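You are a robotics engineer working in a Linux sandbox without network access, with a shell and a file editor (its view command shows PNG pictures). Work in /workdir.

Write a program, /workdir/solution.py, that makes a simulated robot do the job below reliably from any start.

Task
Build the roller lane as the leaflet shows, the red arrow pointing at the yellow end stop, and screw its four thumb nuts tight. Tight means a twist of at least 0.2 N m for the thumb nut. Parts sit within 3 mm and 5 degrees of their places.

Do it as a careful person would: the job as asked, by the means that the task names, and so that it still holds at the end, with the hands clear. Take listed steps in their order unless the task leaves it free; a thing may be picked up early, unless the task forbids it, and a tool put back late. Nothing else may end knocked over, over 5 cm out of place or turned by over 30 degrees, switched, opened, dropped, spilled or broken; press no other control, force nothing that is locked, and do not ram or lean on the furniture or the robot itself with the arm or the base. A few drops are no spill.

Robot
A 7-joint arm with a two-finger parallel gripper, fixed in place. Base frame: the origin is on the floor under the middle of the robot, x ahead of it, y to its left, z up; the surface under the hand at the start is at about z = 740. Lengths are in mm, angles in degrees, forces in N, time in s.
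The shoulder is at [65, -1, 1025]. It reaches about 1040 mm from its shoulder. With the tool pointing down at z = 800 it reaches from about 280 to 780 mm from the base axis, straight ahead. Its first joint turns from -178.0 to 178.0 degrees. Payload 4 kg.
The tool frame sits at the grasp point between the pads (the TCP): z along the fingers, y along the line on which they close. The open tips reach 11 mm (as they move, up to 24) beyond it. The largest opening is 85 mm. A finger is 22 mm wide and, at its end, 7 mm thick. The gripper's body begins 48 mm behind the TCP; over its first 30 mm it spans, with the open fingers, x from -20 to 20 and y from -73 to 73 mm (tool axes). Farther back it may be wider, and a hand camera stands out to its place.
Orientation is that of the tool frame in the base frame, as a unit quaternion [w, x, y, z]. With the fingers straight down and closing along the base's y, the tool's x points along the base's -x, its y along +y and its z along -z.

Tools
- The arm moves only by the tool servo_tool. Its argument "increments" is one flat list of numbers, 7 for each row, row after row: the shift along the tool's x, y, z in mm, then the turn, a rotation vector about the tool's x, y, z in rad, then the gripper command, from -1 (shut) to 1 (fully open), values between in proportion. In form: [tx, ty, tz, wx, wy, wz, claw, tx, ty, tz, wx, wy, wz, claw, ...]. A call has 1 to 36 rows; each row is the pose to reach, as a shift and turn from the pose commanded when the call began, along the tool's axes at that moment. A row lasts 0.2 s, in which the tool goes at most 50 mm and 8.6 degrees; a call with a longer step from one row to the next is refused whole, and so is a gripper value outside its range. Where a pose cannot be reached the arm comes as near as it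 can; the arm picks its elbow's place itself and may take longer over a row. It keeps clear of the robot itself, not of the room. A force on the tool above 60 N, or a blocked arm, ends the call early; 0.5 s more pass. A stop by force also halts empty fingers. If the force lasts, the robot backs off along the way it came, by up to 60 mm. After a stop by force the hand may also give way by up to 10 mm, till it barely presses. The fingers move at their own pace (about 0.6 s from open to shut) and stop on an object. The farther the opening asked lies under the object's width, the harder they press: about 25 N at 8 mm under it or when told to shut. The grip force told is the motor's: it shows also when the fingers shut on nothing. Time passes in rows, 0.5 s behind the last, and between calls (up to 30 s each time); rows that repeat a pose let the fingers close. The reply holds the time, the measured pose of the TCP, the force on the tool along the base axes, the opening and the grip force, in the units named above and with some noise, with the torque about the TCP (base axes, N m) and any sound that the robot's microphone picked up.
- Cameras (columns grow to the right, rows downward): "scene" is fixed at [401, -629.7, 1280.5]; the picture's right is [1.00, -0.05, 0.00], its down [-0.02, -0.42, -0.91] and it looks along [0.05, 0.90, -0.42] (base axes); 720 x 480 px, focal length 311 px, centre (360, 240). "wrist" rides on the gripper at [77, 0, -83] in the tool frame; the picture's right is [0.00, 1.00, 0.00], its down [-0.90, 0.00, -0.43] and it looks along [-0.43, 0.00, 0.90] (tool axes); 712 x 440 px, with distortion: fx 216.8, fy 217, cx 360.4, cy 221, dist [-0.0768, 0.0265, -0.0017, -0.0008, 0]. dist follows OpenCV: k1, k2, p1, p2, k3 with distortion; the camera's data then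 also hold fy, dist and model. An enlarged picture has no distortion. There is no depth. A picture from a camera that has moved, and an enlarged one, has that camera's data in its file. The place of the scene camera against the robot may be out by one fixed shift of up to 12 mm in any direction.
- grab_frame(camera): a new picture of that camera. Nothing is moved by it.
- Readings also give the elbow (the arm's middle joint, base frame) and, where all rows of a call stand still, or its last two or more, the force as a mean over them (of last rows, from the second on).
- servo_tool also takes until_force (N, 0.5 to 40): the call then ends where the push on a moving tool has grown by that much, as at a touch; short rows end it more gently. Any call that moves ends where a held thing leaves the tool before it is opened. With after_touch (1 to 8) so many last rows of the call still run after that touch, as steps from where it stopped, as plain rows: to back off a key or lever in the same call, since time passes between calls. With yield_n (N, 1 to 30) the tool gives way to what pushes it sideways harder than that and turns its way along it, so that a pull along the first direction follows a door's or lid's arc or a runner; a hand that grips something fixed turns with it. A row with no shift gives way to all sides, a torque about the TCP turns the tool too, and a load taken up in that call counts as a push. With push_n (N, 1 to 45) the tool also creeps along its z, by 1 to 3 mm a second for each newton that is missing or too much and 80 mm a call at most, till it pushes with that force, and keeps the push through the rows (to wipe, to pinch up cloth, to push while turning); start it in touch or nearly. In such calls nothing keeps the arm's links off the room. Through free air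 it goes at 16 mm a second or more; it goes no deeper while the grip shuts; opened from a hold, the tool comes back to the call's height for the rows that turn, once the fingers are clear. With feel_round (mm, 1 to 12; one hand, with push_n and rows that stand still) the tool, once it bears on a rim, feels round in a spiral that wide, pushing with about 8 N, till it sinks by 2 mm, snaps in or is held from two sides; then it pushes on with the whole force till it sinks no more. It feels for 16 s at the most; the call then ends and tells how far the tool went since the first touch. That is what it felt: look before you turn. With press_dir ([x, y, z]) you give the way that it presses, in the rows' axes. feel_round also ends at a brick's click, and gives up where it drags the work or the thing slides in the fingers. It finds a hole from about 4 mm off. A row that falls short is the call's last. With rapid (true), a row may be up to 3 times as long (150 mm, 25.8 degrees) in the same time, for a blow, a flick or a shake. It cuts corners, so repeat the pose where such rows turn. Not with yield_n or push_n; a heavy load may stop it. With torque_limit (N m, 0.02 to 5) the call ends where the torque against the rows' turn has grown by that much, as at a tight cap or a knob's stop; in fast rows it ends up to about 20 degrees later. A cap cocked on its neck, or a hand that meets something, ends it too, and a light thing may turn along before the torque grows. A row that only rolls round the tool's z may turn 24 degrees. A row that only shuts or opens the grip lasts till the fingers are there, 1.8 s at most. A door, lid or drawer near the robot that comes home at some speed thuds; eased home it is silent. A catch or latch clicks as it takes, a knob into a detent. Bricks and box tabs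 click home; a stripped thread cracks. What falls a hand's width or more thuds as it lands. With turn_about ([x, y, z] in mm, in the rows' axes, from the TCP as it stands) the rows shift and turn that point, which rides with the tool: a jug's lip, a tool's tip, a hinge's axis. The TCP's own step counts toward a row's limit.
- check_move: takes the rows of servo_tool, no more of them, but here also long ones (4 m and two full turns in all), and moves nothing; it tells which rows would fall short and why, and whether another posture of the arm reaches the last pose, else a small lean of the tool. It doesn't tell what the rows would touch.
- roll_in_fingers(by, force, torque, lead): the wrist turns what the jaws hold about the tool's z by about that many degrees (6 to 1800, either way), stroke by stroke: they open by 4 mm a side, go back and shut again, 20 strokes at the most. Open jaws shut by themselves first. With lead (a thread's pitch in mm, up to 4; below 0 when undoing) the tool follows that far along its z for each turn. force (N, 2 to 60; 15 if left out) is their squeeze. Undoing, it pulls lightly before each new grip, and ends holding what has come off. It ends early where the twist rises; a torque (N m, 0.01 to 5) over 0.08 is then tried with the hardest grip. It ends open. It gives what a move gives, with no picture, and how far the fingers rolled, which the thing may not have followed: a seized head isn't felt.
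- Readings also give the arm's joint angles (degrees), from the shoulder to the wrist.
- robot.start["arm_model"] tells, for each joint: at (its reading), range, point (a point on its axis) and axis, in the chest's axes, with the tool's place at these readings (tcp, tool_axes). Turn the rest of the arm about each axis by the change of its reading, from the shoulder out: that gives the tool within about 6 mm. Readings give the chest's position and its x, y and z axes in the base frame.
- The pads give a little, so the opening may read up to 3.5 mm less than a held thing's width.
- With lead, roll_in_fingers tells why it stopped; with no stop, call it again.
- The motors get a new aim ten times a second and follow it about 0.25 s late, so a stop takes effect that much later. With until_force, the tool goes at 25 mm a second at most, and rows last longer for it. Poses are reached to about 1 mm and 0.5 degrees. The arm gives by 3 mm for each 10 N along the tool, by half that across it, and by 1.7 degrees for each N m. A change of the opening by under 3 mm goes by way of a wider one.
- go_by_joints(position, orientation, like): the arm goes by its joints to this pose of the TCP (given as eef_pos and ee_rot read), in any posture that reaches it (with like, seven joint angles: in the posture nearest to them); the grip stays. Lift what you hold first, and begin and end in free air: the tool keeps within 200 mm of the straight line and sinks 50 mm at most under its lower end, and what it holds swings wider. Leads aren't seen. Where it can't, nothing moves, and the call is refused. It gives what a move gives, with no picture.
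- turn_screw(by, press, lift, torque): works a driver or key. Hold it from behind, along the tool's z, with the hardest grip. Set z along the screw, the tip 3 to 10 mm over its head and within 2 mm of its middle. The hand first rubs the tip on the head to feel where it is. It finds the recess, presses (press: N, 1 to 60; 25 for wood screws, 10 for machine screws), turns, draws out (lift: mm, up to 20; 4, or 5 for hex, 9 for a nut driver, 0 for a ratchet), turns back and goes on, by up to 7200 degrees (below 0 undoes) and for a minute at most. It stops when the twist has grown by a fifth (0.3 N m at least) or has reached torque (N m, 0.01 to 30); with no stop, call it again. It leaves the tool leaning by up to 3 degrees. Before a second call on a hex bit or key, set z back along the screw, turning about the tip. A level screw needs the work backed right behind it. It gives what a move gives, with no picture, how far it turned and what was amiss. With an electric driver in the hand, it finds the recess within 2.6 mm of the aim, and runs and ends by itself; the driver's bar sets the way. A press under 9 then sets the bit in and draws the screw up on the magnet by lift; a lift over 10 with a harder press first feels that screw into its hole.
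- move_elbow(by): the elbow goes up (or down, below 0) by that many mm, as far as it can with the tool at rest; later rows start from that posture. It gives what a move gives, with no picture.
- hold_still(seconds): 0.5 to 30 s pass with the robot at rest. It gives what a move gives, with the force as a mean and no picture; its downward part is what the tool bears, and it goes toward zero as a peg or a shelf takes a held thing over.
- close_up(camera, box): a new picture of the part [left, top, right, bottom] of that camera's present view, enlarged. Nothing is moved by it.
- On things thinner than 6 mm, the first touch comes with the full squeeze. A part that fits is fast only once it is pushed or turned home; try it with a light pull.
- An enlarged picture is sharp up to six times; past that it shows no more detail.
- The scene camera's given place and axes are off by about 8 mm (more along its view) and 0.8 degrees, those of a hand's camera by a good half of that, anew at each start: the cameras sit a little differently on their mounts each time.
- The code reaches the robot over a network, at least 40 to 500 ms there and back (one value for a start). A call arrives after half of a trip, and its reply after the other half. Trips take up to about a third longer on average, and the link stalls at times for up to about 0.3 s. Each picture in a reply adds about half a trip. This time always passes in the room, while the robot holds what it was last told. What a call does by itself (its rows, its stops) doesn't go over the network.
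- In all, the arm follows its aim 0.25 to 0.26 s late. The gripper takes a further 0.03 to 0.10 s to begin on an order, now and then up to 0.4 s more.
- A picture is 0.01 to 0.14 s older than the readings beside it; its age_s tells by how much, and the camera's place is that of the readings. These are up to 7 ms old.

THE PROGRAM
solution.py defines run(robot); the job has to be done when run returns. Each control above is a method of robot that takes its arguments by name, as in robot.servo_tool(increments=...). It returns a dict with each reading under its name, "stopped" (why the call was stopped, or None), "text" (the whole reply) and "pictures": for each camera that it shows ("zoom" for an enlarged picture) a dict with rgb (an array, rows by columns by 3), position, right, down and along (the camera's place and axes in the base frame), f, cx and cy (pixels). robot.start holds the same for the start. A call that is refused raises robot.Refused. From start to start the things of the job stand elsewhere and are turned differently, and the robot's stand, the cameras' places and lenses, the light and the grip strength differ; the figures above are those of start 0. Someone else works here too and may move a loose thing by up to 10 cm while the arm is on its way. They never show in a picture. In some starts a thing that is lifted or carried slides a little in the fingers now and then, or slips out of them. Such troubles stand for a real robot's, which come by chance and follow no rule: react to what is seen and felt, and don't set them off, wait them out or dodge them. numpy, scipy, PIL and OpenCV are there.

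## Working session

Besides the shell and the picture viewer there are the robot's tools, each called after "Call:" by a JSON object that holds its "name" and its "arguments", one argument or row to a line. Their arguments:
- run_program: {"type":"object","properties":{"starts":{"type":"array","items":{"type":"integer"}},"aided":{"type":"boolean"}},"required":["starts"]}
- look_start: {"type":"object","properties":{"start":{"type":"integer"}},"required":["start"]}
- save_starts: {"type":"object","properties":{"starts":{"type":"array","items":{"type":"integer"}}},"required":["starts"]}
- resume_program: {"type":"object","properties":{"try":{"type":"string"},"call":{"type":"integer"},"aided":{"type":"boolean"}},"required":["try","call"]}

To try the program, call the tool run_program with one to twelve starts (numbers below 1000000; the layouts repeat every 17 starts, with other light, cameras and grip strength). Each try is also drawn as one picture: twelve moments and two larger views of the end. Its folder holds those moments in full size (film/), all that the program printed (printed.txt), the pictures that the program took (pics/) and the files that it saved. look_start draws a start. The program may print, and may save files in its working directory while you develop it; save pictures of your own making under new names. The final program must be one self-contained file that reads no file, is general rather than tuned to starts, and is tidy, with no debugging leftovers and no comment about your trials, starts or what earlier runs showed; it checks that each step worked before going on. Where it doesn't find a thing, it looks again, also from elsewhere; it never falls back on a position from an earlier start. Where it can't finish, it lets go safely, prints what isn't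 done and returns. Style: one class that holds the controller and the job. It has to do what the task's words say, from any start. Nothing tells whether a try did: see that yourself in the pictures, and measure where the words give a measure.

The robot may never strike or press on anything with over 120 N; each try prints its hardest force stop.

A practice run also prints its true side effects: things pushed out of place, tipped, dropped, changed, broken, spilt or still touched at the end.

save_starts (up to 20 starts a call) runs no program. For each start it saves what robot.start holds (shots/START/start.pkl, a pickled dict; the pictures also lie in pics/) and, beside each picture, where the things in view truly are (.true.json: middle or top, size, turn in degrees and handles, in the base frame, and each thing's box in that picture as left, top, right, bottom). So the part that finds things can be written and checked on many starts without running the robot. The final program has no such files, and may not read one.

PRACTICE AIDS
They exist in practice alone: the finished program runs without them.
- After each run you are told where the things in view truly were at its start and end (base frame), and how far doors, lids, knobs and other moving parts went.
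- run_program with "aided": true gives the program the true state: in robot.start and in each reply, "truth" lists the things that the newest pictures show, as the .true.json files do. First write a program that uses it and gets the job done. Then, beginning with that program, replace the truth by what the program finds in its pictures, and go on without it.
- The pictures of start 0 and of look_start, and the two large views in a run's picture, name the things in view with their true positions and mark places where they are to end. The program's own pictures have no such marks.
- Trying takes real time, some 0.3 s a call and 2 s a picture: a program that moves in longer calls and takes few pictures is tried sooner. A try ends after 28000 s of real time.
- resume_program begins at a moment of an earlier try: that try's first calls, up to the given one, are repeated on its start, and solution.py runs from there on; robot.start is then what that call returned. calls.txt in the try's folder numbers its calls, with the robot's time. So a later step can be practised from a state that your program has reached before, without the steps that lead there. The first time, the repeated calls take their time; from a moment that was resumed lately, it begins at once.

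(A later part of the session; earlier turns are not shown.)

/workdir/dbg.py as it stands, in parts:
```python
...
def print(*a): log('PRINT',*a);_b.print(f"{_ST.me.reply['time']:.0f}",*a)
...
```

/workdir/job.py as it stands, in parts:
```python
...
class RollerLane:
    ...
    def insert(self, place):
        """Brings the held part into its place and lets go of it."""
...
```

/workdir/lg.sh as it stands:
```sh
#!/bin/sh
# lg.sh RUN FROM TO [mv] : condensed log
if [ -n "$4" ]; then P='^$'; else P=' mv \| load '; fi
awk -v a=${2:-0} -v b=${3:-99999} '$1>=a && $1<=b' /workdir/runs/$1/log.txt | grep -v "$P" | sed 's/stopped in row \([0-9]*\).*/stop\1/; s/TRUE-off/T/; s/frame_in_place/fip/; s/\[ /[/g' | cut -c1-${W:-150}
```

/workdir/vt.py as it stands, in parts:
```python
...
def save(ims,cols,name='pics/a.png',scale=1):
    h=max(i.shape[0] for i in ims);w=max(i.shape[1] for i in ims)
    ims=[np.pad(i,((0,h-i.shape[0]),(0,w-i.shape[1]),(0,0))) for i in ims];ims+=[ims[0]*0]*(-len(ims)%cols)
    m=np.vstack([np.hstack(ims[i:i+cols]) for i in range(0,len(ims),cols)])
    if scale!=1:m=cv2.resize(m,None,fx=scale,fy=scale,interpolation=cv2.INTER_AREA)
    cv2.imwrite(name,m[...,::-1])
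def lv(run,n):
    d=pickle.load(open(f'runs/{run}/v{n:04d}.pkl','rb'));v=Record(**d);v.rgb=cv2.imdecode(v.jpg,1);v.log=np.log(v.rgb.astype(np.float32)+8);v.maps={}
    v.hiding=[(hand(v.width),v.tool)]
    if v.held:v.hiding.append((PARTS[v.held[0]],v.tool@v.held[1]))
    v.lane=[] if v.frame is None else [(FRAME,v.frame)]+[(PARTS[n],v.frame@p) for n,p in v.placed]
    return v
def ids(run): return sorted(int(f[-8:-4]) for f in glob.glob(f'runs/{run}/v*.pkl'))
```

Call:
{"name": "run_program", "arguments": {
  "starts": [125,127,132,134,120,121,123,129,133,135,119,131],
  "aided": true
}}

```text
start 125: the program ran to its end; ended at 237 s after 165 calls; force stops 0; side effects: none; picture: runs/017_start125/film.png
truly, at the start (base frame, mm): lane frame middle [477.0, 367.0, 787.0], turned -44.0 degrees; steel roller middle [705.0, 188.0, 760.0], turned 45.0 degrees; steel roller middle [599.0, 82.0, 760.0], turned 45.0 degrees; brake roller middle [634.0, 118.0, 760.0], turned 45.0 degrees; steel roller middle [775.0, 259.0, 760.0], turned 45.0 degrees; steel roller middle [669.0, 153.0, 760.0], turned 45.0 degrees; brake roller middle [740.0, 224.0, 760.0], turned 45.0 degrees; end stop middle [0.0, 696.0, 775.0], turned -152.0 degrees; entry plate middle [868.0, 67.0, 759.0], turned -156.0 degrees; spacer middle [327.0, 274.0, 751.0], turned -121.0 degrees; spacer middle [375.0, 296.0, 751.0], turned 138.0 degrees; keeper strip middle [273.0, 583.0, 756.0], turned 44.0 degrees; guide rail middle [548.0, 498.0, 746.0], turned -46.0 degrees; spacer middle [240.0, 422.0, 751.0], turned 150.0 degrees; spacer middle [416.0, 664.0, 751.0], turned 107.0 degrees; keeper strip middle [240.0, 618.0, 756.0], turned 44.0 degrees
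truly, at the end (base frame, mm): lane frame middle [477.0, 367.0, 787.0], turned -44.0 degrees; steel roller middle [705.0, 188.0, 760.0], turned 45.0 degrees; steel roller middle [599.0, 82.0, 760.0], turned 45.0 degrees; brake roller middle [634.0, 118.0, 760.0], turned 45.0 degrees; steel roller middle [775.0, 259.0, 760.0], turned 45.0 degrees; steel roller middle [669.0, 153.0, 760.0], turned 45.0 degrees; brake roller middle [740.0, 224.0, 760.0], turned 45.0 degrees; end stop middle [0.0, 696.0, 775.0], turned -152.0 degrees; entry plate middle [868.0, 67.0, 759.0], turned -156.0 degrees; spacer middle [327.0, 274.0, 751.0], turned -121.0 degrees; spacer middle [375.0, 296.0, 751.0], turned 138.0 degrees; keeper strip middle [273.0, 583.0, 756.0], turned 44.0 degrees; guide rail middle [548.0, 498.0, 746.0], turned -46.0 degrees; spacer middle [240.0, 422.0, 751.0], turned 150.0 degrees; spacer middle [416.0, 664.0, 751.0], turned 107.0 degrees; keeper strip middle [240.0, 618.0, 756.0], turned 44.0 degrees
231 Stopped: the frame was not found. Not done: end stop, entry plate, brake roller, brake roller, steel roller, steel roller, steel roller, steel roller, keeper strip, keeper strip, spacer, spacer, spacer, spacer, guide rail, guide rail, thumb nut, thumb nut, thumb nut, thumb nut.

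start 127: the program ran to its end; ended at 1597 s after 831 calls; force stops 0; side effects: none; picture: runs/017_start127/film.png
truly, at the start (base frame, mm): lane frame middle [358.0, 332.0, 787.0], turned -45.0 degrees; steel roller middle [658.0, 78.0, 760.0], turned 46.0 degrees; steel roller middle [553.0, -29.0, 760.0], turned 46.0 degrees; brake roller middle [588.0, 6.0, 760.0], turned 46.0 degrees; steel roller middle [849.0, 225.0, 754.0], turned 56.0 degrees; steel roller middle [623.0, 42.0, 760.0], turned 46.0 degrees; brake roller middle [693.0, 113.0, 760.0], turned 46.0 degrees; end stop middle [0.0, 590.0, 775.0], turned -48.0 degrees; entry plate middle [733.0, -25.0, 759.0], turned 141.0 degrees; spacer middle [527.0, 441.0, 751.0], turned -36.0 degrees; spacer middle [140.0, 388.0, 751.0], turned -135.0 degrees; keeper strip middle [204.0, 507.0, 756.0], turned 46.0 degrees; guide rail middle [188.0, 646.0, 758.0], turned 37.0 degrees; spacer middle [528.0, 352.0, 751.0], turned 70.0 degrees; spacer middle [32.0, 476.0, 751.0], turned 55.0 degrees; keeper strip middle [169.0, 541.0, 756.0], turned 46.0 degrees
truly, at the end (base frame, mm): lane frame middle [358.0, 332.0, 787.0], turned -45.0 degrees; steel roller middle [375.0, 317.0, 772.0], turned 135.0 degrees; steel roller middle [278.0, 414.0, 772.0], turned 135.0 degrees; brake roller middle [439.0, 249.0, 772.0], turned 135.0 degrees; steel roller middle [407.0, 283.0, 772.0], turned -45.0 degrees; steel roller middle [309.0, 380.0, 772.0], turned 135.0 degrees; brake roller middle [341.0, 348.0, 772.0], turned 135.0 degrees; end stop middle [477.0, 214.0, 780.0], turned -45.0 degrees; entry plate middle [239.0, 450.0, 764.0], turned -45.0 degrees; spacer middle [404.0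, 175.0, 799.0], turned -50.0 degrees; keeper strip middle [413.0, 388.0, 784.0], turned 135.0 degrees; guide rail middle [412.0, 387.0, 816.0], turned 135.0 degrees; keeper strip middle [302.0, 276.0, 784.0], turned 135.0 degrees; guide rail middle [302.0, 276.0, 816.0], turned 135.0 degrees; thumb nut middle [312.0, 488.0, 830.0], turned -144.0 degrees; thumb nut middle [514.0, 286.0, 830.0], turned -53.0 degrees
127 the entry plate is not where it was seen
1593 The lane is built and its four nuts are tight.

start 132: the program ran to its end; ended at 1660 s after 804 calls; force stops 0; side effects: none; picture: runs/017_start132/film.png
truly, at the start (base frame, mm): lane frame middle [357.0, 352.0, 787.0], turned -43.0 degrees; steel roller middle [579.0, 151.0, 760.0], turned 48.0 degrees; steel roller middle [479.0, 39.0, 760.0], turned 48.0 degrees; brake roller middle [513.0, 76.0, 760.0], turned 48.0 degrees; steel roller middle [646.0, 225.0, 760.0], turned 48.0 degrees; steel roller middle [546.0, 114.0, 760.0], turned 48.0 degrees; brake roller middle [612.0, 188.0, 760.0], turned 48.0 degrees; end stop middle [-50.0, 701.0, 775.0], turned -99.0 degrees; entry plate middle [731.0, 56.0, 759.0], turned 179.0 degrees; spacer middle [53.0, 426.0, 751.0], turned 108.0 degrees; spacer middle [161.0, 327.0, 751.0], turned 124.0 degrees; keeper strip middle [195.0, 560.0, 756.0], turned 38.0 degrees; guide rail middle [134.0, 639.0, 758.0], turned 38.0 degrees; spacer middle [381.0, 527.0, 751.0], turned -159.0 degrees; spacer middle [483.0, 401.0, 751.0], turned 150.0 degrees; keeper strip middle [165.0, 598.0, 756.0], turned 38.0 degrees
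truly, at the end (base frame, mm): lane frame middle [357.0, 352.0, 787.0], turned -43.0 degrees; steel roller middle [409.0, 307.0, 772.0], turned 137.0 degrees; steel roller middle [273.0, 432.0, 772.0], turned 137.0 degrees; brake roller middle [342.0, 368.0, 772.0], turned 137.0 degrees; steel roller middle [308.0, 401.0, 772.0], turned 138.0 degrees; steel roller middle [375.0, 338.0, 772.0], turned 137.0 degrees; brake roller middle [442.0, 276.0, 772.0], turned 137.0 degrees; end stop middle [481.0, 239.0, 780.0], turned 137.0 degrees; entry plate middle [234.0, 467.0, 764.0], turned 137.0 degrees; keeper strip middle [410.0, 410.0, 784.0], turned 137.0 degrees; guide rail middle [409.0, 410.0, 816.0], turned 137.0 degrees; spacer middle [410.0, 198.0, 799.0], turned 157.0 degrees; keeper strip middle [304.0, 295.0, 784.0], turned 137.0 degrees; guide rail middle [304.0, 295.0, 816.0], turned 137.0 degrees; thumb nut middle [515.0, 312.0, 830.0], turned 177.0 degrees; thumb nut middle [199.0, 392.0, 830.0], turned -81.0 degrees
1654 The lane is built and its four nuts are tight.

start 134: the program ran to its end; ended at 1633 s after 862 calls; force stops 0; side effects: none; picture: runs/017_start134/film.png
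truly, at the start (base frame, mm): lane frame middle [457.0, 5.0, 787.0], turned -88.0 degrees; steel roller middle [550.0, -352.0, 760.0], turned 5.0 degrees; steel roller middle [400.0, -364.0, 760.0], turned 5.0 degrees; brake roller middle [450.0, -360.0, 760.0], turned 5.0 degrees; steel roller middle [649.0, -343.0, 760.0], turned 5.0 degrees; steel roller middle [500.0, -356.0, 760.0], turned 5.0 degrees; brake roller middle [600.0, -348.0, 760.0], turned 5.0 degrees; end stop middle [410.0, 535.0, 775.0], turned -112.0 degrees; entry plate middle [517.0, -533.0, 759.0], turned -54.0 degrees; spacer middle [639.0, 52.0, 751.0], turned -169.0 degrees; spacer middle [302.0, 289.0, 751.0], turned -9.0 degrees; keeper strip middle [488.0, 242.0, 756.0], turned -8.0 degrees; guide rail middle [503.0, 341.0, 758.0], turned -8.0 degrees; spacer middle [303.0, 192.0, 751.0], turned 19.0 degrees; spacer middle [325.0, 103.0, 751.0], turned -178.0 degrees; keeper strip middle [495.0, 290.0, 756.0], turned -8.0 degrees
truly, at the end (base frame, mm): lane frame middle [458.0, 5.0, 787.0], turned -88.0 degrees; steel roller middle [462.0, -64.0, 772.0], turned 92.0 degrees; steel roller middle [455.0, 121.0, 772.0], turned 92.0 degrees; brake roller middle [458.0, 29.0, 772.0], turned 92.0 degrees; steel roller middle [458.0, 74.0, 772.0], turned 92.0 degrees; steel roller middle [459.0, -17.0, 772.0], turned 92.0 degrees; brake roller middle [460.0, -110.0, 772.0], turned 92.0 degrees; end stop middle [464.0, -163.0, 780.0], turned -88.0 degrees; entry plate middle [454.0, 172.0, 764.0], turned -88.0 degrees; keeper strip middle [536.0, 7.0, 784.0], turned -88.0 degrees; guide rail middle [536.0, 7.0, 816.0], turned -88.0 degrees; keeper strip middle [380.0, 2.0, 784.0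], turned -88.0 degrees; guide rail middle [380.0, 2.0, 816.0], turned -88.0 degrees; thumb nut middle [384.0, -140.0, 830.0], turned 139.0 degrees; thumb nut middle [375.0, 146.0, 830.0], turned 9.0 degrees; thumb nut middle [540.0, -135.0, 830.0], turned 123.0 degrees
549 the spacer is not where it was seen
1628 The lane is built and its four nuts are tight.

start 120: the program ran to its end; ended at 1627 s after 869 calls; force stops 0; side effects: none; picture: runs/017_start120/film.png
truly, at the start (base frame, mm): lane frame middle [518.0, -65.0, 787.0], turned 88.0 degrees; steel roller middle [576.0, -391.0, 760.0], turned -15.0 degrees; steel roller middle [431.0, -353.0, 760.0], turned -15.0 degrees; brake roller middle [479.0, -366.0, 760.0], turned -15.0 degrees; steel roller middle [673.0, -416.0, 760.0], turned -15.0 degrees; steel roller middle [527.0, -378.0, 760.0], turned -15.0 degrees; brake roller middle [624.0, -404.0, 760.0], turned -15.0 degrees; end stop middle [428.0, 517.0, 775.0], turned 124.0 degrees; entry plate middle [528.0, -581.0, 759.0], turned 57.0 degrees; spacer middle [283.0, 63.0, 751.0], turned -82.0 degrees; spacer middle [280.0, -93.0, 751.0], turned 113.0 degrees; keeper strip middle [470.0, 180.0, 756.0], turned 3.0 degrees; guide rail middle [465.0, 280.0, 758.0], turned 3.0 degrees; spacer middle [393.0, 34.0, 751.0], turned -50.0 degrees; spacer middle [385.0, 76.0, 751.0], turned -116.0 degrees; keeper strip middle [468.0, 228.0, 756.0], turned 3.0 degrees
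truly, at the end (base frame, mm): lane frame middle [518.0, -65.0, 787.0], turned 88.0 degrees; steel roller middle [521.0, -42.0, 772.0], turned 88.0 degrees; steel roller middle [514.0, -180.0, 772.0], turned 88.0 degrees; brake roller middle [516.0, -88.0, 772.0], turned 88.0 degrees; steel roller middle [523.0, 5.0, 772.0], turned 88.0 degrees; steel roller middle [516.0, -133.0, 772.0], turned 88.0 degrees; brake roller middle [523.0, 50.0, 772.0], turned 88.0 degrees; end stop middle [526.0, 103.0, 780.0], turned 88.0 degrees; entry plate middle [514.0, -234.0, 764.0], turned 88.0 degrees; spacer middle [602.0, 75.0, 799.0], turned 51.0 degrees; keeper strip middle [440.0, -61.0, 784.0], turned -92.0 degrees; guide rail middle [441.0, -61.0, 816.0], turned -92.0 degrees; keeper strip middle [597.0, -68.0, 784.0], turned -92.0 degrees; guide rail middle [596.0, -68.0, 816.0], turned -92.0 degrees; thumb nut middle [591.0, -211.0, 830.0], turned 71.0 degrees; thumb nut middle [435.0, -205.0, 830.0], turned 88.0 degrees
1174 the thumb nut is not where it was seen
1622 The lane is built and its four nuts are tight.

start 121: the program ran to its end; ended at 1568 s after 828 calls; force stops 0; side effects: none; picture: runs/017_start121/film.png
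truly, at the start (base frame, mm): lane frame middle [487.0, -184.0, 787.0], turned -82.0 degrees; steel roller middle [490.0, -518.0, 760.0], turned 1.0 degrees; steel roller middle [341.0, -521.0, 760.0], turned 1.0 degrees; brake roller middle [391.0, -520.0, 760.0], turned 1.0 degrees; steel roller middle [590.0, -517.0, 760.0], turned 1.0 degrees; steel roller middle [441.0, -519.0, 760.0], turned 1.0 degrees; brake roller middle [540.0, -518.0, 760.0], turned 1.0 degrees; end stop middle [469.0, 321.0, 775.0], turned -59.0 degrees; entry plate middle [363.0, -716.0, 759.0], turned 48.0 degrees; spacer middle [331.0, -199.0, 751.0], turned 0.0 degrees; spacer middle [314.0, 34.0, 751.0], turned 77.0 degrees; keeper strip middle [527.0, 72.0, 756.0], turned -2.0 degrees; guide rail middle [530.0, 172.0, 758.0], turned -2.0 degrees; spacer middle [344.0, 140.0, 751.0], turned -37.0 degrees; spacer middle [310.0, -64.0, 751.0], turned 69.0 degrees; keeper strip middle [529.0, 120.0, 756.0], turned -2.0 degrees
truly, at the end (base frame, mm): lane frame middle [487.0, -184.0, 787.0], turned -82.0 degrees; steel roller middle [491.0, -206.0, 772.0], turned 98.0 degrees; steel roller middle [471.0, -69.0, 772.0], turned 98.0 degrees; brake roller middle [483.0, -161.0, 772.0], turned 98.0 degrees; steel roller middle [497.0, -252.0, 772.0], turned 98.0 degrees; steel roller middle [477.0, -116.0, 772.0], turned 98.0 degrees; brake roller middle [503.0, -298.0, 772.0], turned 98.0 degrees; end stop middle [509.0, -350.0, 780.0], turned -82.0 degrees; entry plate middle [465.0, -17.0, 764.0], turned 98.0 degrees; spacer middle [584.0, -315.0, 799.0], turned -52.0 degrees; spacer middle [429.0, -337.0, 799.0], turned 26.0 degrees; keeper strip middle [564.0, -173.0, 784.0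], turned -82.0 degrees; guide rail middle [564.0, -173.0, 816.0], turned -82.0 degrees; spacer middle [544.0, -32.0, 799.0], turned -59.0 degrees; keeper strip middle [409.0, -195.0, 784.0], turned -82.0 degrees; guide rail middle [409.0, -195.0, 816.0], turned -82.0 degrees
482 the spacer is not where it was seen
1564 The lane is built and its four nuts are tight.

start 123: the program ran to its end; ended at 1689 s after 868 calls; force stops 0; side effects: none; picture: runs/017_start123/film.png
truly, at the start (base frame, mm): lane frame middle [463.0, 16.0, 787.0], turned -89.0 degrees; steel roller middle [566.0, -335.0, 760.0], turned -17.0 degrees; steel roller middle [422.0, -291.0, 760.0], turned -17.0 degrees; brake roller middle [470.0, -306.0, 760.0], turned -17.0 degrees; steel roller middle [661.0, -365.0, 760.0], turned -17.0 degrees; steel roller middle [518.0, -321.0, 760.0], turned -17.0 degrees; brake roller middle [613.0, -350.0, 760.0], turned -17.0 degrees; end stop middle [400.0, 477.0, 775.0], turned 75.0 degrees; entry plate middle [442.0, -502.0, 759.0], turned 88.0 degrees; spacer middle [589.0, -21.0, 751.0], turned 49.0 degrees; spacer middle [346.0, -136.0, 751.0], turned 16.0 degrees; keeper strip middle [481.0, 239.0, 756.0], turned 2.0 degrees; guide rail middle [478.0, 339.0, 758.0], turned 2.0 degrees; spacer middle [319.0, 152.0, 751.0], turned -139.0 degrees; spacer middle [306.0, 97.0, 751.0], turned -49.0 degrees; keeper strip middle [479.0, 287.0, 756.0], turned 2.0 degrees
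truly, at the end (base frame, mm): lane frame middle [463.0, 15.0, 787.0], turned -89.0 degrees; steel roller middle [464.0, -7.0, 772.0], turned 90.0 degrees; steel roller middle [462.0, 131.0, 772.0], turned 91.0 degrees; brake roller middle [463.0, 38.0, 772.0], turned 91.0 degrees; steel roller middle [464.0, -54.0, 772.0], turned 91.0 degrees; steel roller middle [463.0, 84.0, 772.0], turned 91.0 degrees; brake roller middle [464.0, -100.0, 772.0], turned 90.0 degrees; end stop middle [467.0, -152.0, 780.0], turned 91.0 degrees; entry plate middle [463.0, 183.0, 764.0], turned 91.0 degrees; keeper strip middle [542.0, 17.0, 784.0], turned 91.0 degrees; guide rail middle [541.0, 16.0, 816.0], turned 91.0 degrees; keeper strip middle [385.0, 15.0, 784.0], turned 91.0 degrees; guide rail middle [385.0, 15.0, 816.0], turned 91.0 degrees; thumb nut middle [384.0, 157.0, 830.0], turned -47.0 degrees; thumb nut middle [387.0, -128.0, 830.0], turned -138.0 degrees; thumb nut middle [540.0, 159.0, 830.0], turned 56.0 degrees
1684 The lane is built and its four nuts are tight.

start 129: the program ran to its end; ended at 1769 s after 860 calls; force stops 0; side effects: none; picture: runs/017_start129/film.png
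truly, at the start (base frame, mm): lane frame middle [471.0, -54.0, 787.0], turned -89.0 degrees; steel roller middle [472.0, -358.0, 760.0], turned 13.0 degrees; steel roller middle [326.0, -392.0, 760.0], turned 13.0 degrees; brake roller middle [375.0, -381.0, 760.0], turned 13.0 degrees; steel roller middle [728.0, -342.0, 754.0], turned -143.0 degrees; steel roller middle [424.0, -369.0, 760.0], turned 13.0 degrees; brake roller middle [521.0, -347.0, 760.0], turned 13.0 degrees; end stop middle [568.0, 434.0, 775.0], turned 94.0 degrees; entry plate middle [406.0, -577.0, 759.0], turned 161.0 degrees; spacer middle [607.0, 168.0, 751.0], turned 111.0 degrees; spacer middle [349.0, 144.0, 751.0], turned 21.0 degrees; keeper strip middle [456.0, 221.0, 756.0], turned 2.0 degrees; guide rail middle [452.0, 320.0, 758.0], turned 2.0 degrees; spacer middle [273.0, 211.0, 751.0], turned -124.0 degrees; spacer middle [326.0, 93.0, 751.0], turned 118.0 degrees; keeper strip middle [454.0, 269.0, 756.0], turned 2.0 degrees
truly, at the end (base frame, mm): lane frame middle [469.0, -52.0, 787.0], turned -89.0 degrees; steel roller middle [471.0, -75.0, 772.0], turned 91.0 degrees; steel roller middle [468.0, 63.0, 772.0], turned 91.0 degrees; brake roller middle [471.0, -30.0, 772.0], turned 91.0 degrees; steel roller middle [472.0, -121.0, 772.0], turned -89.0 degrees; steel roller middle [469.0, 16.0, 772.0], turned 91.0 degrees; brake roller middle [472.0, -167.0, 772.0], turned 91.0 degrees; end stop middle [473.0, -220.0, 780.0], turned 92.0 degrees; entry plate middle [466.0, 116.0, 764.0], turned -89.0 degrees; spacer middle [395.0, -197.0, 799.0], turned 24.0 degrees; spacer middle [388.0, 88.0, 799.0], turned 22.0 degrees; keeper strip middle [547.0, -50.0, 784.0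], turned -89.0 degrees; guide rail middle [546.0, -51.0, 816.0], turned -89.0 degrees; spacer middle [544.0, 92.0, 799.0], turned -150.0 degrees; keeper strip middle [391.0, -54.0, 784.0], turned -89.0 degrees; guide rail middle [392.0, -54.0, 816.0], turned -89.0 degrees
1400 the thumb nut slipped out of the fingers
1762 Stopped: the thumb nut could not be fitted. Not done: thumb nut.

start 133: the program ran to its end; ended at 1749 s after 889 calls; force stops 0; side effects: none; picture: runs/017_start133/film.png
truly, at the start (base frame, mm): lane frame middle [453.0, -119.0, 787.0], turned -91.0 degrees; steel roller middle [489.0, -415.0, 760.0], turned 6.0 degrees; steel roller middle [340.0, -432.0, 760.0], turned 6.0 degrees; brake roller middle [389.0, -426.0, 760.0], turned 6.0 degrees; steel roller middle [588.0, -405.0, 760.0], turned 6.0 degrees; steel roller middle [439.0, -421.0, 760.0], turned 6.0 degrees; brake roller middle [539.0, -410.0, 760.0], turned 6.0 degrees; end stop middle [395.0, 377.0, 775.0], turned -89.0 degrees; entry plate middle [455.0, -679.0, 759.0], turned 121.0 degrees; spacer middle [597.0, 81.0, 751.0], turned -124.0 degrees; spacer middle [318.0, -236.0, 751.0], turned 90.0 degrees; keeper strip middle [433.0, 161.0, 756.0], turned 0.0 degrees; guide rail middle [493.0, 459.0, 746.0], turned 169.0 degrees; spacer middle [603.0, 27.0, 751.0], turned 49.0 degrees; spacer middle [609.0, -211.0, 751.0], turned 111.0 degrees; keeper strip middle [434.0, 209.0, 756.0], turned 0.0 degrees
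truly, at the end (base frame, mm): lane frame middle [452.0, -119.0, 787.0], turned -91.0 degrees; steel roller middle [451.0, -188.0, 772.0], turned 89.0 degrees; steel roller middle [453.0, -3.0, 772.0], turned 89.0 degrees; brake roller middle [452.0, -95.0, 772.0], turned 89.0 degrees; steel roller middle [453.0, -49.0, 772.0], turned 89.0 degrees; steel roller middle [452.0, -141.0, 772.0], turned 89.0 degrees; brake roller middle [450.0, -234.0, 772.0], turned 89.0 degrees; end stop middle [452.0, -286.0, 780.0], turned -91.0 degrees; entry plate middle [454.0, 48.0, 764.0], turned -91.0 degrees; spacer middle [531.0, 23.0, 799.0], turned 120.0 degrees; keeper strip middle [529.0, -120.0, 784.0], turned -91.0 degrees; guide rail middle [374.0, -118.0, 816.0], turned 89.0 degrees; spacer middle [528.0, -263.0, 799.0], turned -43.0 degrees; keeper strip middle [374.0, -118.0, 784.0], turned -91.0 degrees; guide rail middle [531.0, -120.0, 816.0], turned -91.0 degrees; thumb nut middle [372.0, -261.0, 830.0], turned 141.0 degrees
512 the keeper strip does not go in
1744 The lane is built and its four nuts are tight.

start 135: the program ran to its end; ended at 1619 s after 899 calls; force stops 0; side effects: none; picture: runs/017_start135/film.png
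truly, at the start (base frame, mm): lane frame middle [415.0, 390.0, 787.0], turned -35.0 degrees; steel roller middle [690.0, 218.0, 760.0], turned 46.0 degrees; steel roller middle [585.0, 111.0, 760.0], turned 46.0 degrees; brake roller middle [620.0, 147.0, 760.0], turned 46.0 degrees; steel roller middle [760.0, 289.0, 760.0], turned 46.0 degrees; steel roller middle [655.0, 182.0, 760.0], turned 46.0 degrees; brake roller middle [725.0, 254.0, 760.0], turned 46.0 degrees; end stop middle [-25.0, 744.0, 775.0], turned -166.0 degrees; entry plate middle [760.0, -5.0, 759.0], turned -141.0 degrees; spacer middle [218.0, 513.0, 751.0], turned 32.0 degrees; keeper strip middle [228.0, 614.0, 756.0], turned 45.0 degrees; guide rail middle [158.0, 685.0, 758.0], turned 45.0 degrees; spacer middle [259.0, 570.0, 751.0], turned -44.0 degrees; keeper strip middle [194.0, 648.0, 756.0], turned 45.0 degrees; guide rail middle [121.0, 722.0, 758.0], turned 45.0 degrees; thumb nut middle [189.0, 346.0, 748.0], turned 80.0 degrees
truly, at the end (base frame, mm): lane frame middle [415.0, 390.0, 787.0], turned -35.0 degrees; steel roller middle [435.0, 379.0, 772.0], turned 145.0 degrees; steel roller middle [322.0, 459.0, 772.0], turned 145.0 degrees; brake roller middle [397.0, 405.0, 772.0], turned 144.0 degrees; steel roller middle [472.0, 352.0, 772.0], turned 145.0 degrees; steel roller middle [358.0, 431.0, 772.0], turned 145.0 degrees; brake roller middle [510.0, 325.0, 772.0], turned 144.0 degrees; end stop middle [551.0, 294.0, 780.0], turned 145.0 degrees; entry plate middle [277.0, 488.0, 764.0], turned -35.0 degrees; spacer middle [344.0, 537.0, 799.0], turned -105.0 degrees; keeper strip middle [460.0, 453.0, 784.0], turned -35.0 degrees; guide rail middle [460.0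, 454.0, 816.0], turned -35.0 degrees; spacer middle [487.0, 244.0, 799.0], turned -109.0 degrees; spacer middle [577.0, 371.0, 799.0], turned 173.0 degrees; keeper strip middle [370.0, 327.0, 784.0], turned -35.0 degrees; guide rail middle [369.0, 326.0, 816.0], turned -35.0 degrees
364 the steel roller slipped out of the fingers
530 the fingers did not get the spacer
1615 The lane is built and its four nuts are tight.

start 119: the program ran to its end; ended at 34 s after 19 calls; force stops 0; side effects: none; picture: runs/017_start119/film.png
truly, at the start (base frame, mm): lane frame middle [535.0, 309.0, 787.0], turned -62.0 degrees; steel roller middle [772.0, 110.0, 760.0], turned 43.0 degrees; steel roller middle [661.0, 8.0, 760.0], turned 43.0 degrees; brake roller middle [698.0, 42.0, 760.0], turned 43.0 degrees; steel roller middle [845.0, 177.0, 760.0], turned 43.0 degrees; steel roller middle [735.0, 76.0, 760.0], turned 43.0 degrees; brake roller middle [809.0, 143.0, 760.0], turned 43.0 degrees; end stop middle [97.0, 635.0, 775.0], turned 117.0 degrees; entry plate middle [880.0, -67.0, 759.0], turned -140.0 degrees; spacer middle [368.0, 161.0, 751.0], turned 170.0 degrees; spacer middle [207.0, 356.0, 751.0], turned 175.0 degrees; keeper strip middle [326.0, 510.0, 756.0], turned 41.0 degrees; guide rail middle [260.0, 585.0, 758.0], turned 41.0 degrees; spacer middle [467.0, 58.0, 751.0], turned -49.0 degrees; spacer middle [371.0, 213.0, 751.0], turned 6.0 degrees; keeper strip middle [295.0, 546.0, 756.0], turned 41.0 degrees
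truly, at the end (base frame, mm): lane frame middle [535.0, 309.0, 787.0], turned -62.0 degrees; steel roller middle [772.0, 110.0, 760.0], turned 43.0 degrees; steel roller middle [661.0, 8.0, 760.0], turned 43.0 degrees; brake roller middle [698.0, 42.0, 760.0], turned 43.0 degrees; steel roller middle [845.0, 177.0, 760.0], turned 43.0 degrees; steel roller middle [735.0, 76.0, 760.0], turned 43.0 degrees; brake roller middle [809.0, 143.0, 760.0], turned 43.0 degrees; end stop middle [97.0, 635.0, 775.0], turned 117.0 degrees; entry plate middle [880.0, -67.0, 759.0], turned -140.0 degrees; spacer middle [368.0, 161.0, 751.0], turned 170.0 degrees; spacer middle [207.0, 356.0, 751.0], turned 175.0 degrees; keeper strip middle [326.0, 510.0, 756.0], turned 41.0 degrees; guide rail middle [260.0, 585.0, 758.0], turned 41.0 degrees; spacer middle [467.0, 58.0, 751.0], turned -49.0 degrees; spacer middle [371.0, 213.0, 751.0], turned 6.0 degrees; keeper strip middle [295.0, 546.0, 756.0], turned 41.0 degrees
27 Stopped: the hand was stopped on its way. Not done: end stop, entry plate, brake roller, brake roller, steel roller, steel roller, steel roller, steel roller, keeper strip, keeper strip, spacer, spacer, spacer, spacer, guide rail, guide rail, thumb nut, thumb nut, thumb nut, thumb nut.

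start 131: the program ran to its end; ended at 327 s after 228 calls; force stops 0; side effects: none; picture: runs/017_start131/film.png
truly, at the start (base frame, mm): lane frame middle [361.0, 382.0, 787.0], turned -46.0 degrees; steel roller middle [651.0, 183.0, 760.0], turned 50.0 degrees; steel roller middle [554.0, 69.0, 760.0], turned 50.0 degrees; brake roller middle [586.0, 107.0, 760.0], turned 50.0 degrees; steel roller middle [716.0, 259.0, 760.0], turned 50.0 degrees; steel roller middle [619.0, 145.0, 760.0], turned 50.0 degrees; brake roller middle [683.0, 221.0, 760.0], turned 50.0 degrees; end stop middle [-80.0, 693.0, 775.0], turned -69.0 degrees; entry plate middle [797.0, 34.0, 759.0], turned -84.0 degrees; spacer middle [-31.0, 499.0, 751.0], turned 2.0 degrees; spacer middle [159.0, 418.0, 751.0], turned -95.0 degrees; keeper strip middle [197.0, 548.0, 756.0], turned 42.0 degrees; guide rail middle [130.0, 623.0, 758.0], turned 42.0 degrees; spacer middle [202.0, 324.0, 751.0], turned 125.0 degrees; spacer middle [368.0, 213.0, 751.0], turned -48.0 degrees; keeper strip middle [165.0, 584.0, 756.0], turned 42.0 degrees
truly, at the end (base frame, mm): lane frame middle [361.0, 382.0, 787.0], turned -46.0 degrees; steel roller middle [651.0, 183.0, 760.0], turned 50.0 degrees; steel roller middle [554.0, 69.0, 760.0], turned 50.0 degrees; brake roller middle [586.0, 107.0, 760.0], turned 50.0 degrees; steel roller middle [716.0, 259.0, 760.0], turned 50.0 degrees; steel roller middle [619.0, 145.0, 760.0], turned 50.0 degrees; brake roller middle [683.0, 221.0, 760.0], turned 50.0 degrees; end stop middle [394.0, 379.0, 774.0], turned -136.0 degrees; entry plate middle [797.0, 34.0, 759.0], turned -84.0 degrees; spacer middle [-31.0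, 499.0, 751.0], turned 2.0 degrees; spacer middle [159.0, 418.0, 751.0], turned -95.0 degrees; keeper strip middle [197.0, 548.0, 756.0], turned 42.0 degrees; guide rail middle [130.0, 623.0, 758.0], turned 42.0 degrees; spacer middle [202.0, 324.0, 751.0], turned 125.0 degrees; spacer middle [368.0, 213.0, 751.0], turned -48.0 degrees; keeper strip middle [165.0, 584.0, 756.0], turned 42.0 degrees
118 the end stop slipped out of the fingers
320 Stopped: no loose end stop was found. Not done: end stop, entry plate, brake roller, brake roller, steel roller, steel roller, steel roller, steel roller, keeper strip, keeper strip, spacer, spacer, spacer, spacer, guide rail, guide rail, thumb nut, thumb nut, thumb nut, thumb nut.
```

```bash
cd /workdir
W=200 ./lg.sh 017_start119 0 40 mv; echo; W=200 ./lg.sh 017_start125 | head -30; echo; W=200 ./lg.sh 017_start131 95 125 mv | head -40
```

```text
1 mv 2 [476.4 1.3 1060. ] miss [0.4 1.2 -1.7 0. -0.1 0. ] True F [-0.2, -0.1, -0.3] [-0.01, 0.0, 0.0] w 85.2 [-45 32 -75 85 30 86 150]
10 swing [-45. 32. -75. 85. 30. 86. 150.] [-0. -7. 0. 119. -1. 37. 1.]
11 mv 3 [446.4 103.5 1035. ] miss [-1.4 0.4 0.3 -0.2 -0.3 0. ] True F [0.8, 0.3, 0.6] [-0.02, 0.0, 0.0] w 85.2 [7 -5 -8 122 -1 32 2]
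15 mv 7 [435.9 -136.8 1035. ] miss [-0.9 -1. 1.9 0.2 -0.2 0.2] True F [0.3, 0.3, -0.1] [-0.01, 0.02, 0.0] w 85.2 [-10 -5 9 123 2 32 -2]
19 mv 7 [289.4 -327.7 1035. ] miss [-1. 1.8 -1.3 0.1 0.2 -0.2] True F [-0.7, 0.2, 0.7] [0.02, -0.01, 0.0] w 85.2 [-27 -7 25 124 7 32 -6]
26 mv 21 [929.4 -108.9 980. ] miss [12.8 195.8 2.7 -0.2 -0.1 0.4] False F [0.0, 0.7, 0.1] [0.01, -0.02, 0.0] w 85.2 [-1 69 7 2 9 111 -94]
27 mv 1 [734.5 -86. 995.7] miss [-2.1 1.2 10.7 0.2 -0. -0.1] False F [-0.6, 0.1, -0.3] [0.01, 0.01, 0.01] w 85.2 [-1 69 7 1 9 112 -94]
27 PRINT Stopped: the hand was stopped on its way. Not done: end stop, entry plate, brake roller, brake roller, steel roller, steel roller, steel roller, steel roller, keeper strip, keeper strip, spac
29 mv 1 [733.2 -86.5 984.8] miss [-0.1 -0.1 -0. 0. -0. -0. ] True F [-0.6, 0.2, 0.5] [0.0, 0.0, -0.01] w 85.2 [-1 69 7 1 9 112 -94]
34 mv 14 [456.7 -50.9 1000. ] miss [2.1 0.5 -1. -0.2 -0.1 -0.2] True F [0.2, 0.2, -0.3] [-0.02, 0.02, 0.03] w 85.2 [-21 16 -18 96 6 68 -5]
34 END 19 119 cpu 1

10 swing [14. 27. 42. 74. -18. 85. -154.] [-10. -7. 1. 119. 0. 37. -0.]
64 calibrate False 0.7877919122697 [0. 0. 0. 0. 0. 0.] [-0.62 -0.23 0.95] False ([477.0, 367.0, 787.0], -44.0)
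122 calibrate False 0.4053863062593113 [0. 0. 0. 0. 0. 0.] [-0.73 -0.08 0.67] False None
179 calibrate False 0.42478987572445054 [0. 0. 0. 0. 0. 0.] [-0.62 -0.07 0.92] False None
231 calibrate False 0.7828546769224534 [0. 0. 0. 0. 0. 0.] [-0.59 -0.06 0.97] False ([477.0, 367.0, 787.0], -44.0)
231 PRINT Stopped: the frame was not found. Not done: end stop, entry plate, brake roller, brake roller, steel roller, steel roller, steel roller, steel roller, keeper strip, keeper strip, spacer, spa
237 END 165 188 cpu 24

103 mv 17 [-78.5 692.7 922.3] miss [0.5 -1.8 2.7 0.1 0. 0.2] True F [0.6, -0.5, 0.0] [-0.02, -0.01, 0.0] w 70.6 [102 57 3 38 -4 77 -78]
103 locate [46] 0.72 0.97 [-80. 693. 739.4 21.5] moved [-1.3 -1.5 0. 0.3] T [0. -0. 0.6] tilt 0
103 plan (180, 0, -8) 32 11
105 mv 3 [-76.9 684.9 856.9] miss [0.9 0.3 -1.4 0.1 0. 0. ] True F [0.1, 0.1, -0.6] [0.03, -0.01, -0.01] w 32.6 [101 57 3 49 -4 66 -77]
105 locate [46, 48] 0.71 0.91 [-80.1 693.1 739.4 21.5] moved [0. 0.1 0. -0. ] T [0. -0.1 0.6] tilt 0
107 mv 2 [-77.8 687.2 840.1] miss [0.3 0.8 0.3 -0.1 -0. 0.1] True F [0.2, 0.1, -0.1] [-0.02, 0.02, 0.0] w 32.1 [102 59 3 49 -4 64 -77]
109 mv 6 [-79.2 690.9 812.3] miss [-0.3 -1.1 -0.5 -0.1 -0. 0.1] True F [0.4, 0.1, 0.2] [-0.01, 0.01, 0.01] w 32.6 [102 61 3 49 -4 62 -77]
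112 mv 4 [-77.4 685.6 857.4] miss [-0.7 0.5 -0.1 -0. -0. 0. ] True F [-0.5, 0.3, -1.9] [-0.02, 0.02, -0.01] w 6.1 [102 57 3 49 -4 66 -77]
112 ! servo_tool stop26
118 LOST at [479.8 263.7 852.3] from [-80.1 693.1 739.4] call 53
118 mv 26 [477.4 261.9 883.9] miss [3.1 0.4 -42.9 0.1 -0.2 -0. ] None F [-0.3, -0.1, -4.1] [-0.05, 0.08, 0.0] w 0.2 [31 31 -2 87 1 62 11]
118 PRINT the end stop slipped out of the fingers
119 mv 1 [479.9 263.7 926.8] miss [0.7 -0.4 -2.6 -0. 0.4 0.1] True F [-0.4, 0.0, 0.1] [0.0, 0.01, -0.02] w 0.2 [31 31 -1 86 1 62 11]
119 look_around [200. 478.] ()
122 mv 10 [185.8 427.9 979.4] miss [-0. 0.7 0.7 -0.1 0.3 -0.1] True F [-0.1, 0.3, -0.7] [-0.02, -0.06, 0.0] w 85.3 [60 14 -16 107 6 45 -5]
122 parts 56 0s 183 {'ent': [[796, 34]], 'bra': [[684, 222], [587, 107]], 'ste': [[619, 145], [652, 184], [554, 69], [716, 260]], 'kee': [[165, 585], [197, 549]], 'spa': [[202, 324], [159, 418], [368,
122 look_around [240. 480.] ((0, -45, 45, -90, 90), 0)
124 mv 1 [222.1 430.6 979.4] miss [-1.4 -0. -0.3 -0. -0.1 -0. ] True F [-0.2, 0.7, 0.8] [0.01, 0.03, 0.0] w 85.3 [58 15 -14 104 6 46 -5]
124 parts 60 0s 183 {'ent': [[796, 34]], 'bra': [[684, 222], [587, 107]], 'ste': [[619, 145], [652, 184], [554, 69], [716, 260]], 'kee': [[165, 585], [197, 549]], 'spa': [[202, 324], [159, 418], [368,
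124 look_around [0. 480.] ((0, -45, 45, -90, 90), 0)
```

```bash
cd /workdir && W=190 ./lg.sh 017_start129 1385 1403 mv; W=190 ./lg.sh 017_start129 1403 1800 | head -30; W=190 ./lg.sh 017_start135 355 370 mv | tail -12; grep -h "tighten" runs/017_*/log.txt | cut -d' ' -f2- | sed 's/(\([0-9]*\)\.0,/(\1,/g' | awk '{k=$2" "$3; $1=$2=$3=""; a[k]=a[k] $0} END{for(k in a)print k, a[k]}' | tr -d ' ' | cut -c1-700
```

```text
1386 swing [-36. 43. -81. 117. 48. 64. -36.] [14. 17. -0. 118. -0. 45. 15.]
1388 mv 6 [329.1 19.5 878.4] miss [-0.3 -0. -0.3 -0.2 -0.2 -0.1] True F [0.1, 1.0, 0.7] [-0.01, 0.0, -0.02] w 70.0 [10 17 8 124 -3 50 0]
1388 locate [716] 0.74 1.00 [323.9 18.7 739.4 0. ] moved [-0.9 -0.8 0. 0. ]
1388 plan (180, -10, 0) 39 6
1390 mv 3 [328.2 18.7 813.4] miss [1. -0.3 1.1 -0.1 0.1 -0.1] True F [-0.1, -0.4, -0.7] [0.03, 0.01, 0.02] w 38.8 [8 26 6 128 -5 35 3]
1390 locate [716, 718] 0.66 0.97 [323.8 18.8 739.4 0. ] moved [-0.1 0.1 0. 0. ]
1392 mv 2 [328.1 18.8 796.4] miss [-0.6 0.9 0.9 -0.1 0.2 -0.2] True F [1.1, 0.2, 0.8] [-0.03, -0.04, -0.02] w 38.8 [8 29 6 129 -6 32 3]
1393 mv 1 [328.1 18.8 796.4] miss [-0.4 -0.6 -0.2 0.2 -0.2 -0.2] True F [-0.4, -0.3, 0.1] [-0.05, -0.02, -0.01] w 38.8 [7 29 6 129 -6 32 4]
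1395 mv 6 [328.1 18.8 768.4] miss [0.9 0.4 -1.7 0. -0.1 0.2] True F [0.1, -0.1, -0.3] [-0.02, -0.04, -0.02] w 38.8 [7 34 5 130 -7 27 4]
1398 mv 4 [328.9 18.5 814.5] miss [0.1 1. 0. 0. 0.1 0.1] True F [-0.1, 0.7, 0.2] [-0.01, -0.02, 0.02] w 26.9 [8 26 6 128 -5 36 3]
1398 ! servo_tool stop10
1400 LOST at [394.7 -173.9 865.2] from [323.8 18.8 739.4] call 724
1400 mv 9 [399.7 -200.1 895. ] miss [-11.7 -20.7 1.2 -0.5 -0.1 -2.8] None F [-1.8, -1.1, 1.1] [0.11, -0.13, -0.02] w 0.0 [-15 28 18 102 -8 62 10]
1400 PRINT the thumb nut slipped out of the fingers
1402 mv 1 [399.6 -176.3 895.8] miss [0.1 -2.9 -0.1 0.1 -0.1 -0.2] True F [0.7, -0.1, -0.2] [0.02, -0.04, 0.0] w 0.0 [-15 28 18 102 -8 62 10]
1402 look_around [362. -79.] ()
1404 parts 727 0s 239 {'thu': [[339, -30]]}
1404 PICK thumb nut call 729
1408 locate [731] 0.68 0.69 [339.3 -29.9 739.4 0. ] moved [0.6 -0.3 0. 0. ]
1408 plan (165, 0, 0) 39 3
1410 locate [731, 733] 0.57 0.66 [339.4 -30. 739.4 0. ] moved [0.1 -0.1 0. 0. ]
1420 fip 739 True 0.72 [-0.1 -0.3 0.1]
1422 hold 741 0.53 ('APPLIED', array([0. , -0. , -2.7, 0. , -0. , -0. ])) w 26.1
1428 lowered [6.] [0.2 0.2 3.2 0.1 -0.1 0.3] 3s
1760 tighten 0.3 False [(360.0, 3)]
1762 screwed False [220, 220, 220, 220, 220, 220, 220, 220, 220, 220, 220, 220, 220, 220, 220, 220, 220, 220, 219, 220]
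1762 PRINT Stopped: the thumb nut could not be fitted. Not done: thumb nut.
1769 END 860 239 cpu 58
359 mv 1 [749.2 291.7 804.7] miss [-0.5 -0.6 -1. 0.1 0.1 0.1] True F [-0.2, -0.1, -0.1] [-0.02, 0.01, 0.02] w 39.6 [32 67 20 40 -13 64 -66]
361 mv 6 [755.4 291. 777.4] miss [-1.6 0.5 1.4 0.1 0.1 0.1] True F [0.6, -0.3, 0.1] [0.02, -0.05, 0.04] w 39.6 [31 70 20 39 -13 62 -66]
364 LOST at [749.5 291.5 803.5] from [760.1 289.8 759.6] call 248
364 mv 4 [744.3 292.8 819.6] miss [-0.9 -0.5 -0.4 -0. 0. 0. ] None F [-0.7, -0.1, 0.0] [0.0, 0.02, -0.04] w 0.1 [32 65 20 41 -13 64 -66]
364 PRINT the steel roller slipped out of the fingers
364 ! servo_tool stop1
365 mv 3 [744. 293.5 888.8] miss [-11.9 9.5 67. 0. 0. 0. ] False F [0.4, -0.8, 0.5] [-0.03, 0.02, 0.02] w 0.1 [32 65 20 41 -13 64 -66]
365 look_around [752. 292.] ()
368 mv 12 [702.9 271.1 979.6] miss [1.1 -0.2 -0.6 0.1 0.1 -0. ] True F [0.5, 0.8, -0.2] [0.04, -0.05, -0.04] w 85.2 [24 46 4 50 -4 68 2]
368 NEWPOS steel roller [762. 294. 760.] 43.0 tilt 36
368 parts 251 0s 188 {'ste': [[762, 294]], 'kee': [[194, 649], [228, 614]], 'spa': [[129, 433], [167, 466], [218, 514], [259, 570]], 'gui': [[157, 686], [121, 723]], 'thu': [[435, 139], [188
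368 PICK steel roller call 253
0.3False[(360,3)]
0.4False[(45,2)][(45,2)][(45,2)][(45,1)][(44,1)][(45,1)][(45,1)][(45,1)][(45,2)]
0.4True[(9,2)][(1,2)][(1,2)][(1,2)][(1,2)][(1,2)][(9,2)][(1,2)][(1,2)][(9,2)][(15,2)][(10,2)][(9,2)][(15,2)][(27,2)][(19,2)][(2,2)][(1,2)][(1,2)][(24,2)][(1,2)][(1,2)][(1,2)][(1,2)][(19,2)][(1,2)]
0.3True[(27,2)][(11,2)][(27,2)][(11,2)][(11,2)][(18,2)][(10,2)][(11,2)][(21,2)][(27,2)][(68,4)][(31,2)][(11,2)][(27,2)][(27,2)][(11,2)][(17,2)][(27,2)][(17,2)][(31,2)][(38,2)][(41,2)][(11,2)][(11,2)][(11,2)][(27,2)][(11,2)][(11,2)][(11,2)][(17,2)][(27,2)][(27,2)][(11,2)][(11,2)][(27,2)]
```

```bash
cd /workdir && cat > /tmp/d.py <<'E'
import sys,re,glob;sys.path.insert(0,'/workdir')
from vt import *
ims=[]
for r,sel in (('017_start119',slice(0,9,3)),('017_start125',slice(0,30))):
    I=ids(r)[sel]
    if r[-1]=='5':I=I[:21:3][:3]+I[21:27]
    for n in I:
        v=lv(r,n);im=cv2.resize(v.rgb,(480,299));cv2.putText(im,r[-3:]+f' {n}',(4,18),0,.6,(255,255,0),2);ims.append(im)
save(ims,4,'/tmp/m.png');print(ids('017_start125')[:34])
E
python /tmp/d.py; sed -n '/def calibrate/,/return False/p' job.py
```

```text
[4, 5, 6, 8, 9, 10, 12, 13, 14, 16, 17, 18, 20, 21, 22, 25, 28, 31, 34, 37, 40, 42, 43, 44, 46, 47, 48, 50, 51, 52, 54, 55, 56, 58]
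    def calibrate(self, arrow):
        """Measures the frame and how the camera sits on the hand, first by the arrow, then by all edges."""
        views = self.frame_views(arrow, [(90, -20, 160), (90, 25, 195), (0, 0, 180), (0, 22, 160),
                                         (-90, 25, 195), (-90, -20, 160)])
        told = np.concatenate([view.told[:3, 3] - view.tool[:3, 3] for view in views])
        mixing = np.vstack([np.c_[view.tool[:3, :3], np.eye(3)] for view in views])
        self.camera.shift = np.linalg.lstsq(mixing, told, rcond=None)[0][3:]
        self.correct(views)
        corners, seen = np.array(ARROW_SHAPE), []
        for view in views:
            for _, at in candidates(view, ARROW, carry(arrow, grid(span(20, 20), span(20, 20), [0])), most=1):
                at = fit_edges([view], ARROW, at, [3, 3, 5, 0, 0, 3])[0]
                seen.append((view, project(view, carry(at, corners))))
        if len(seen) < len(views) - 1:
            return False
```

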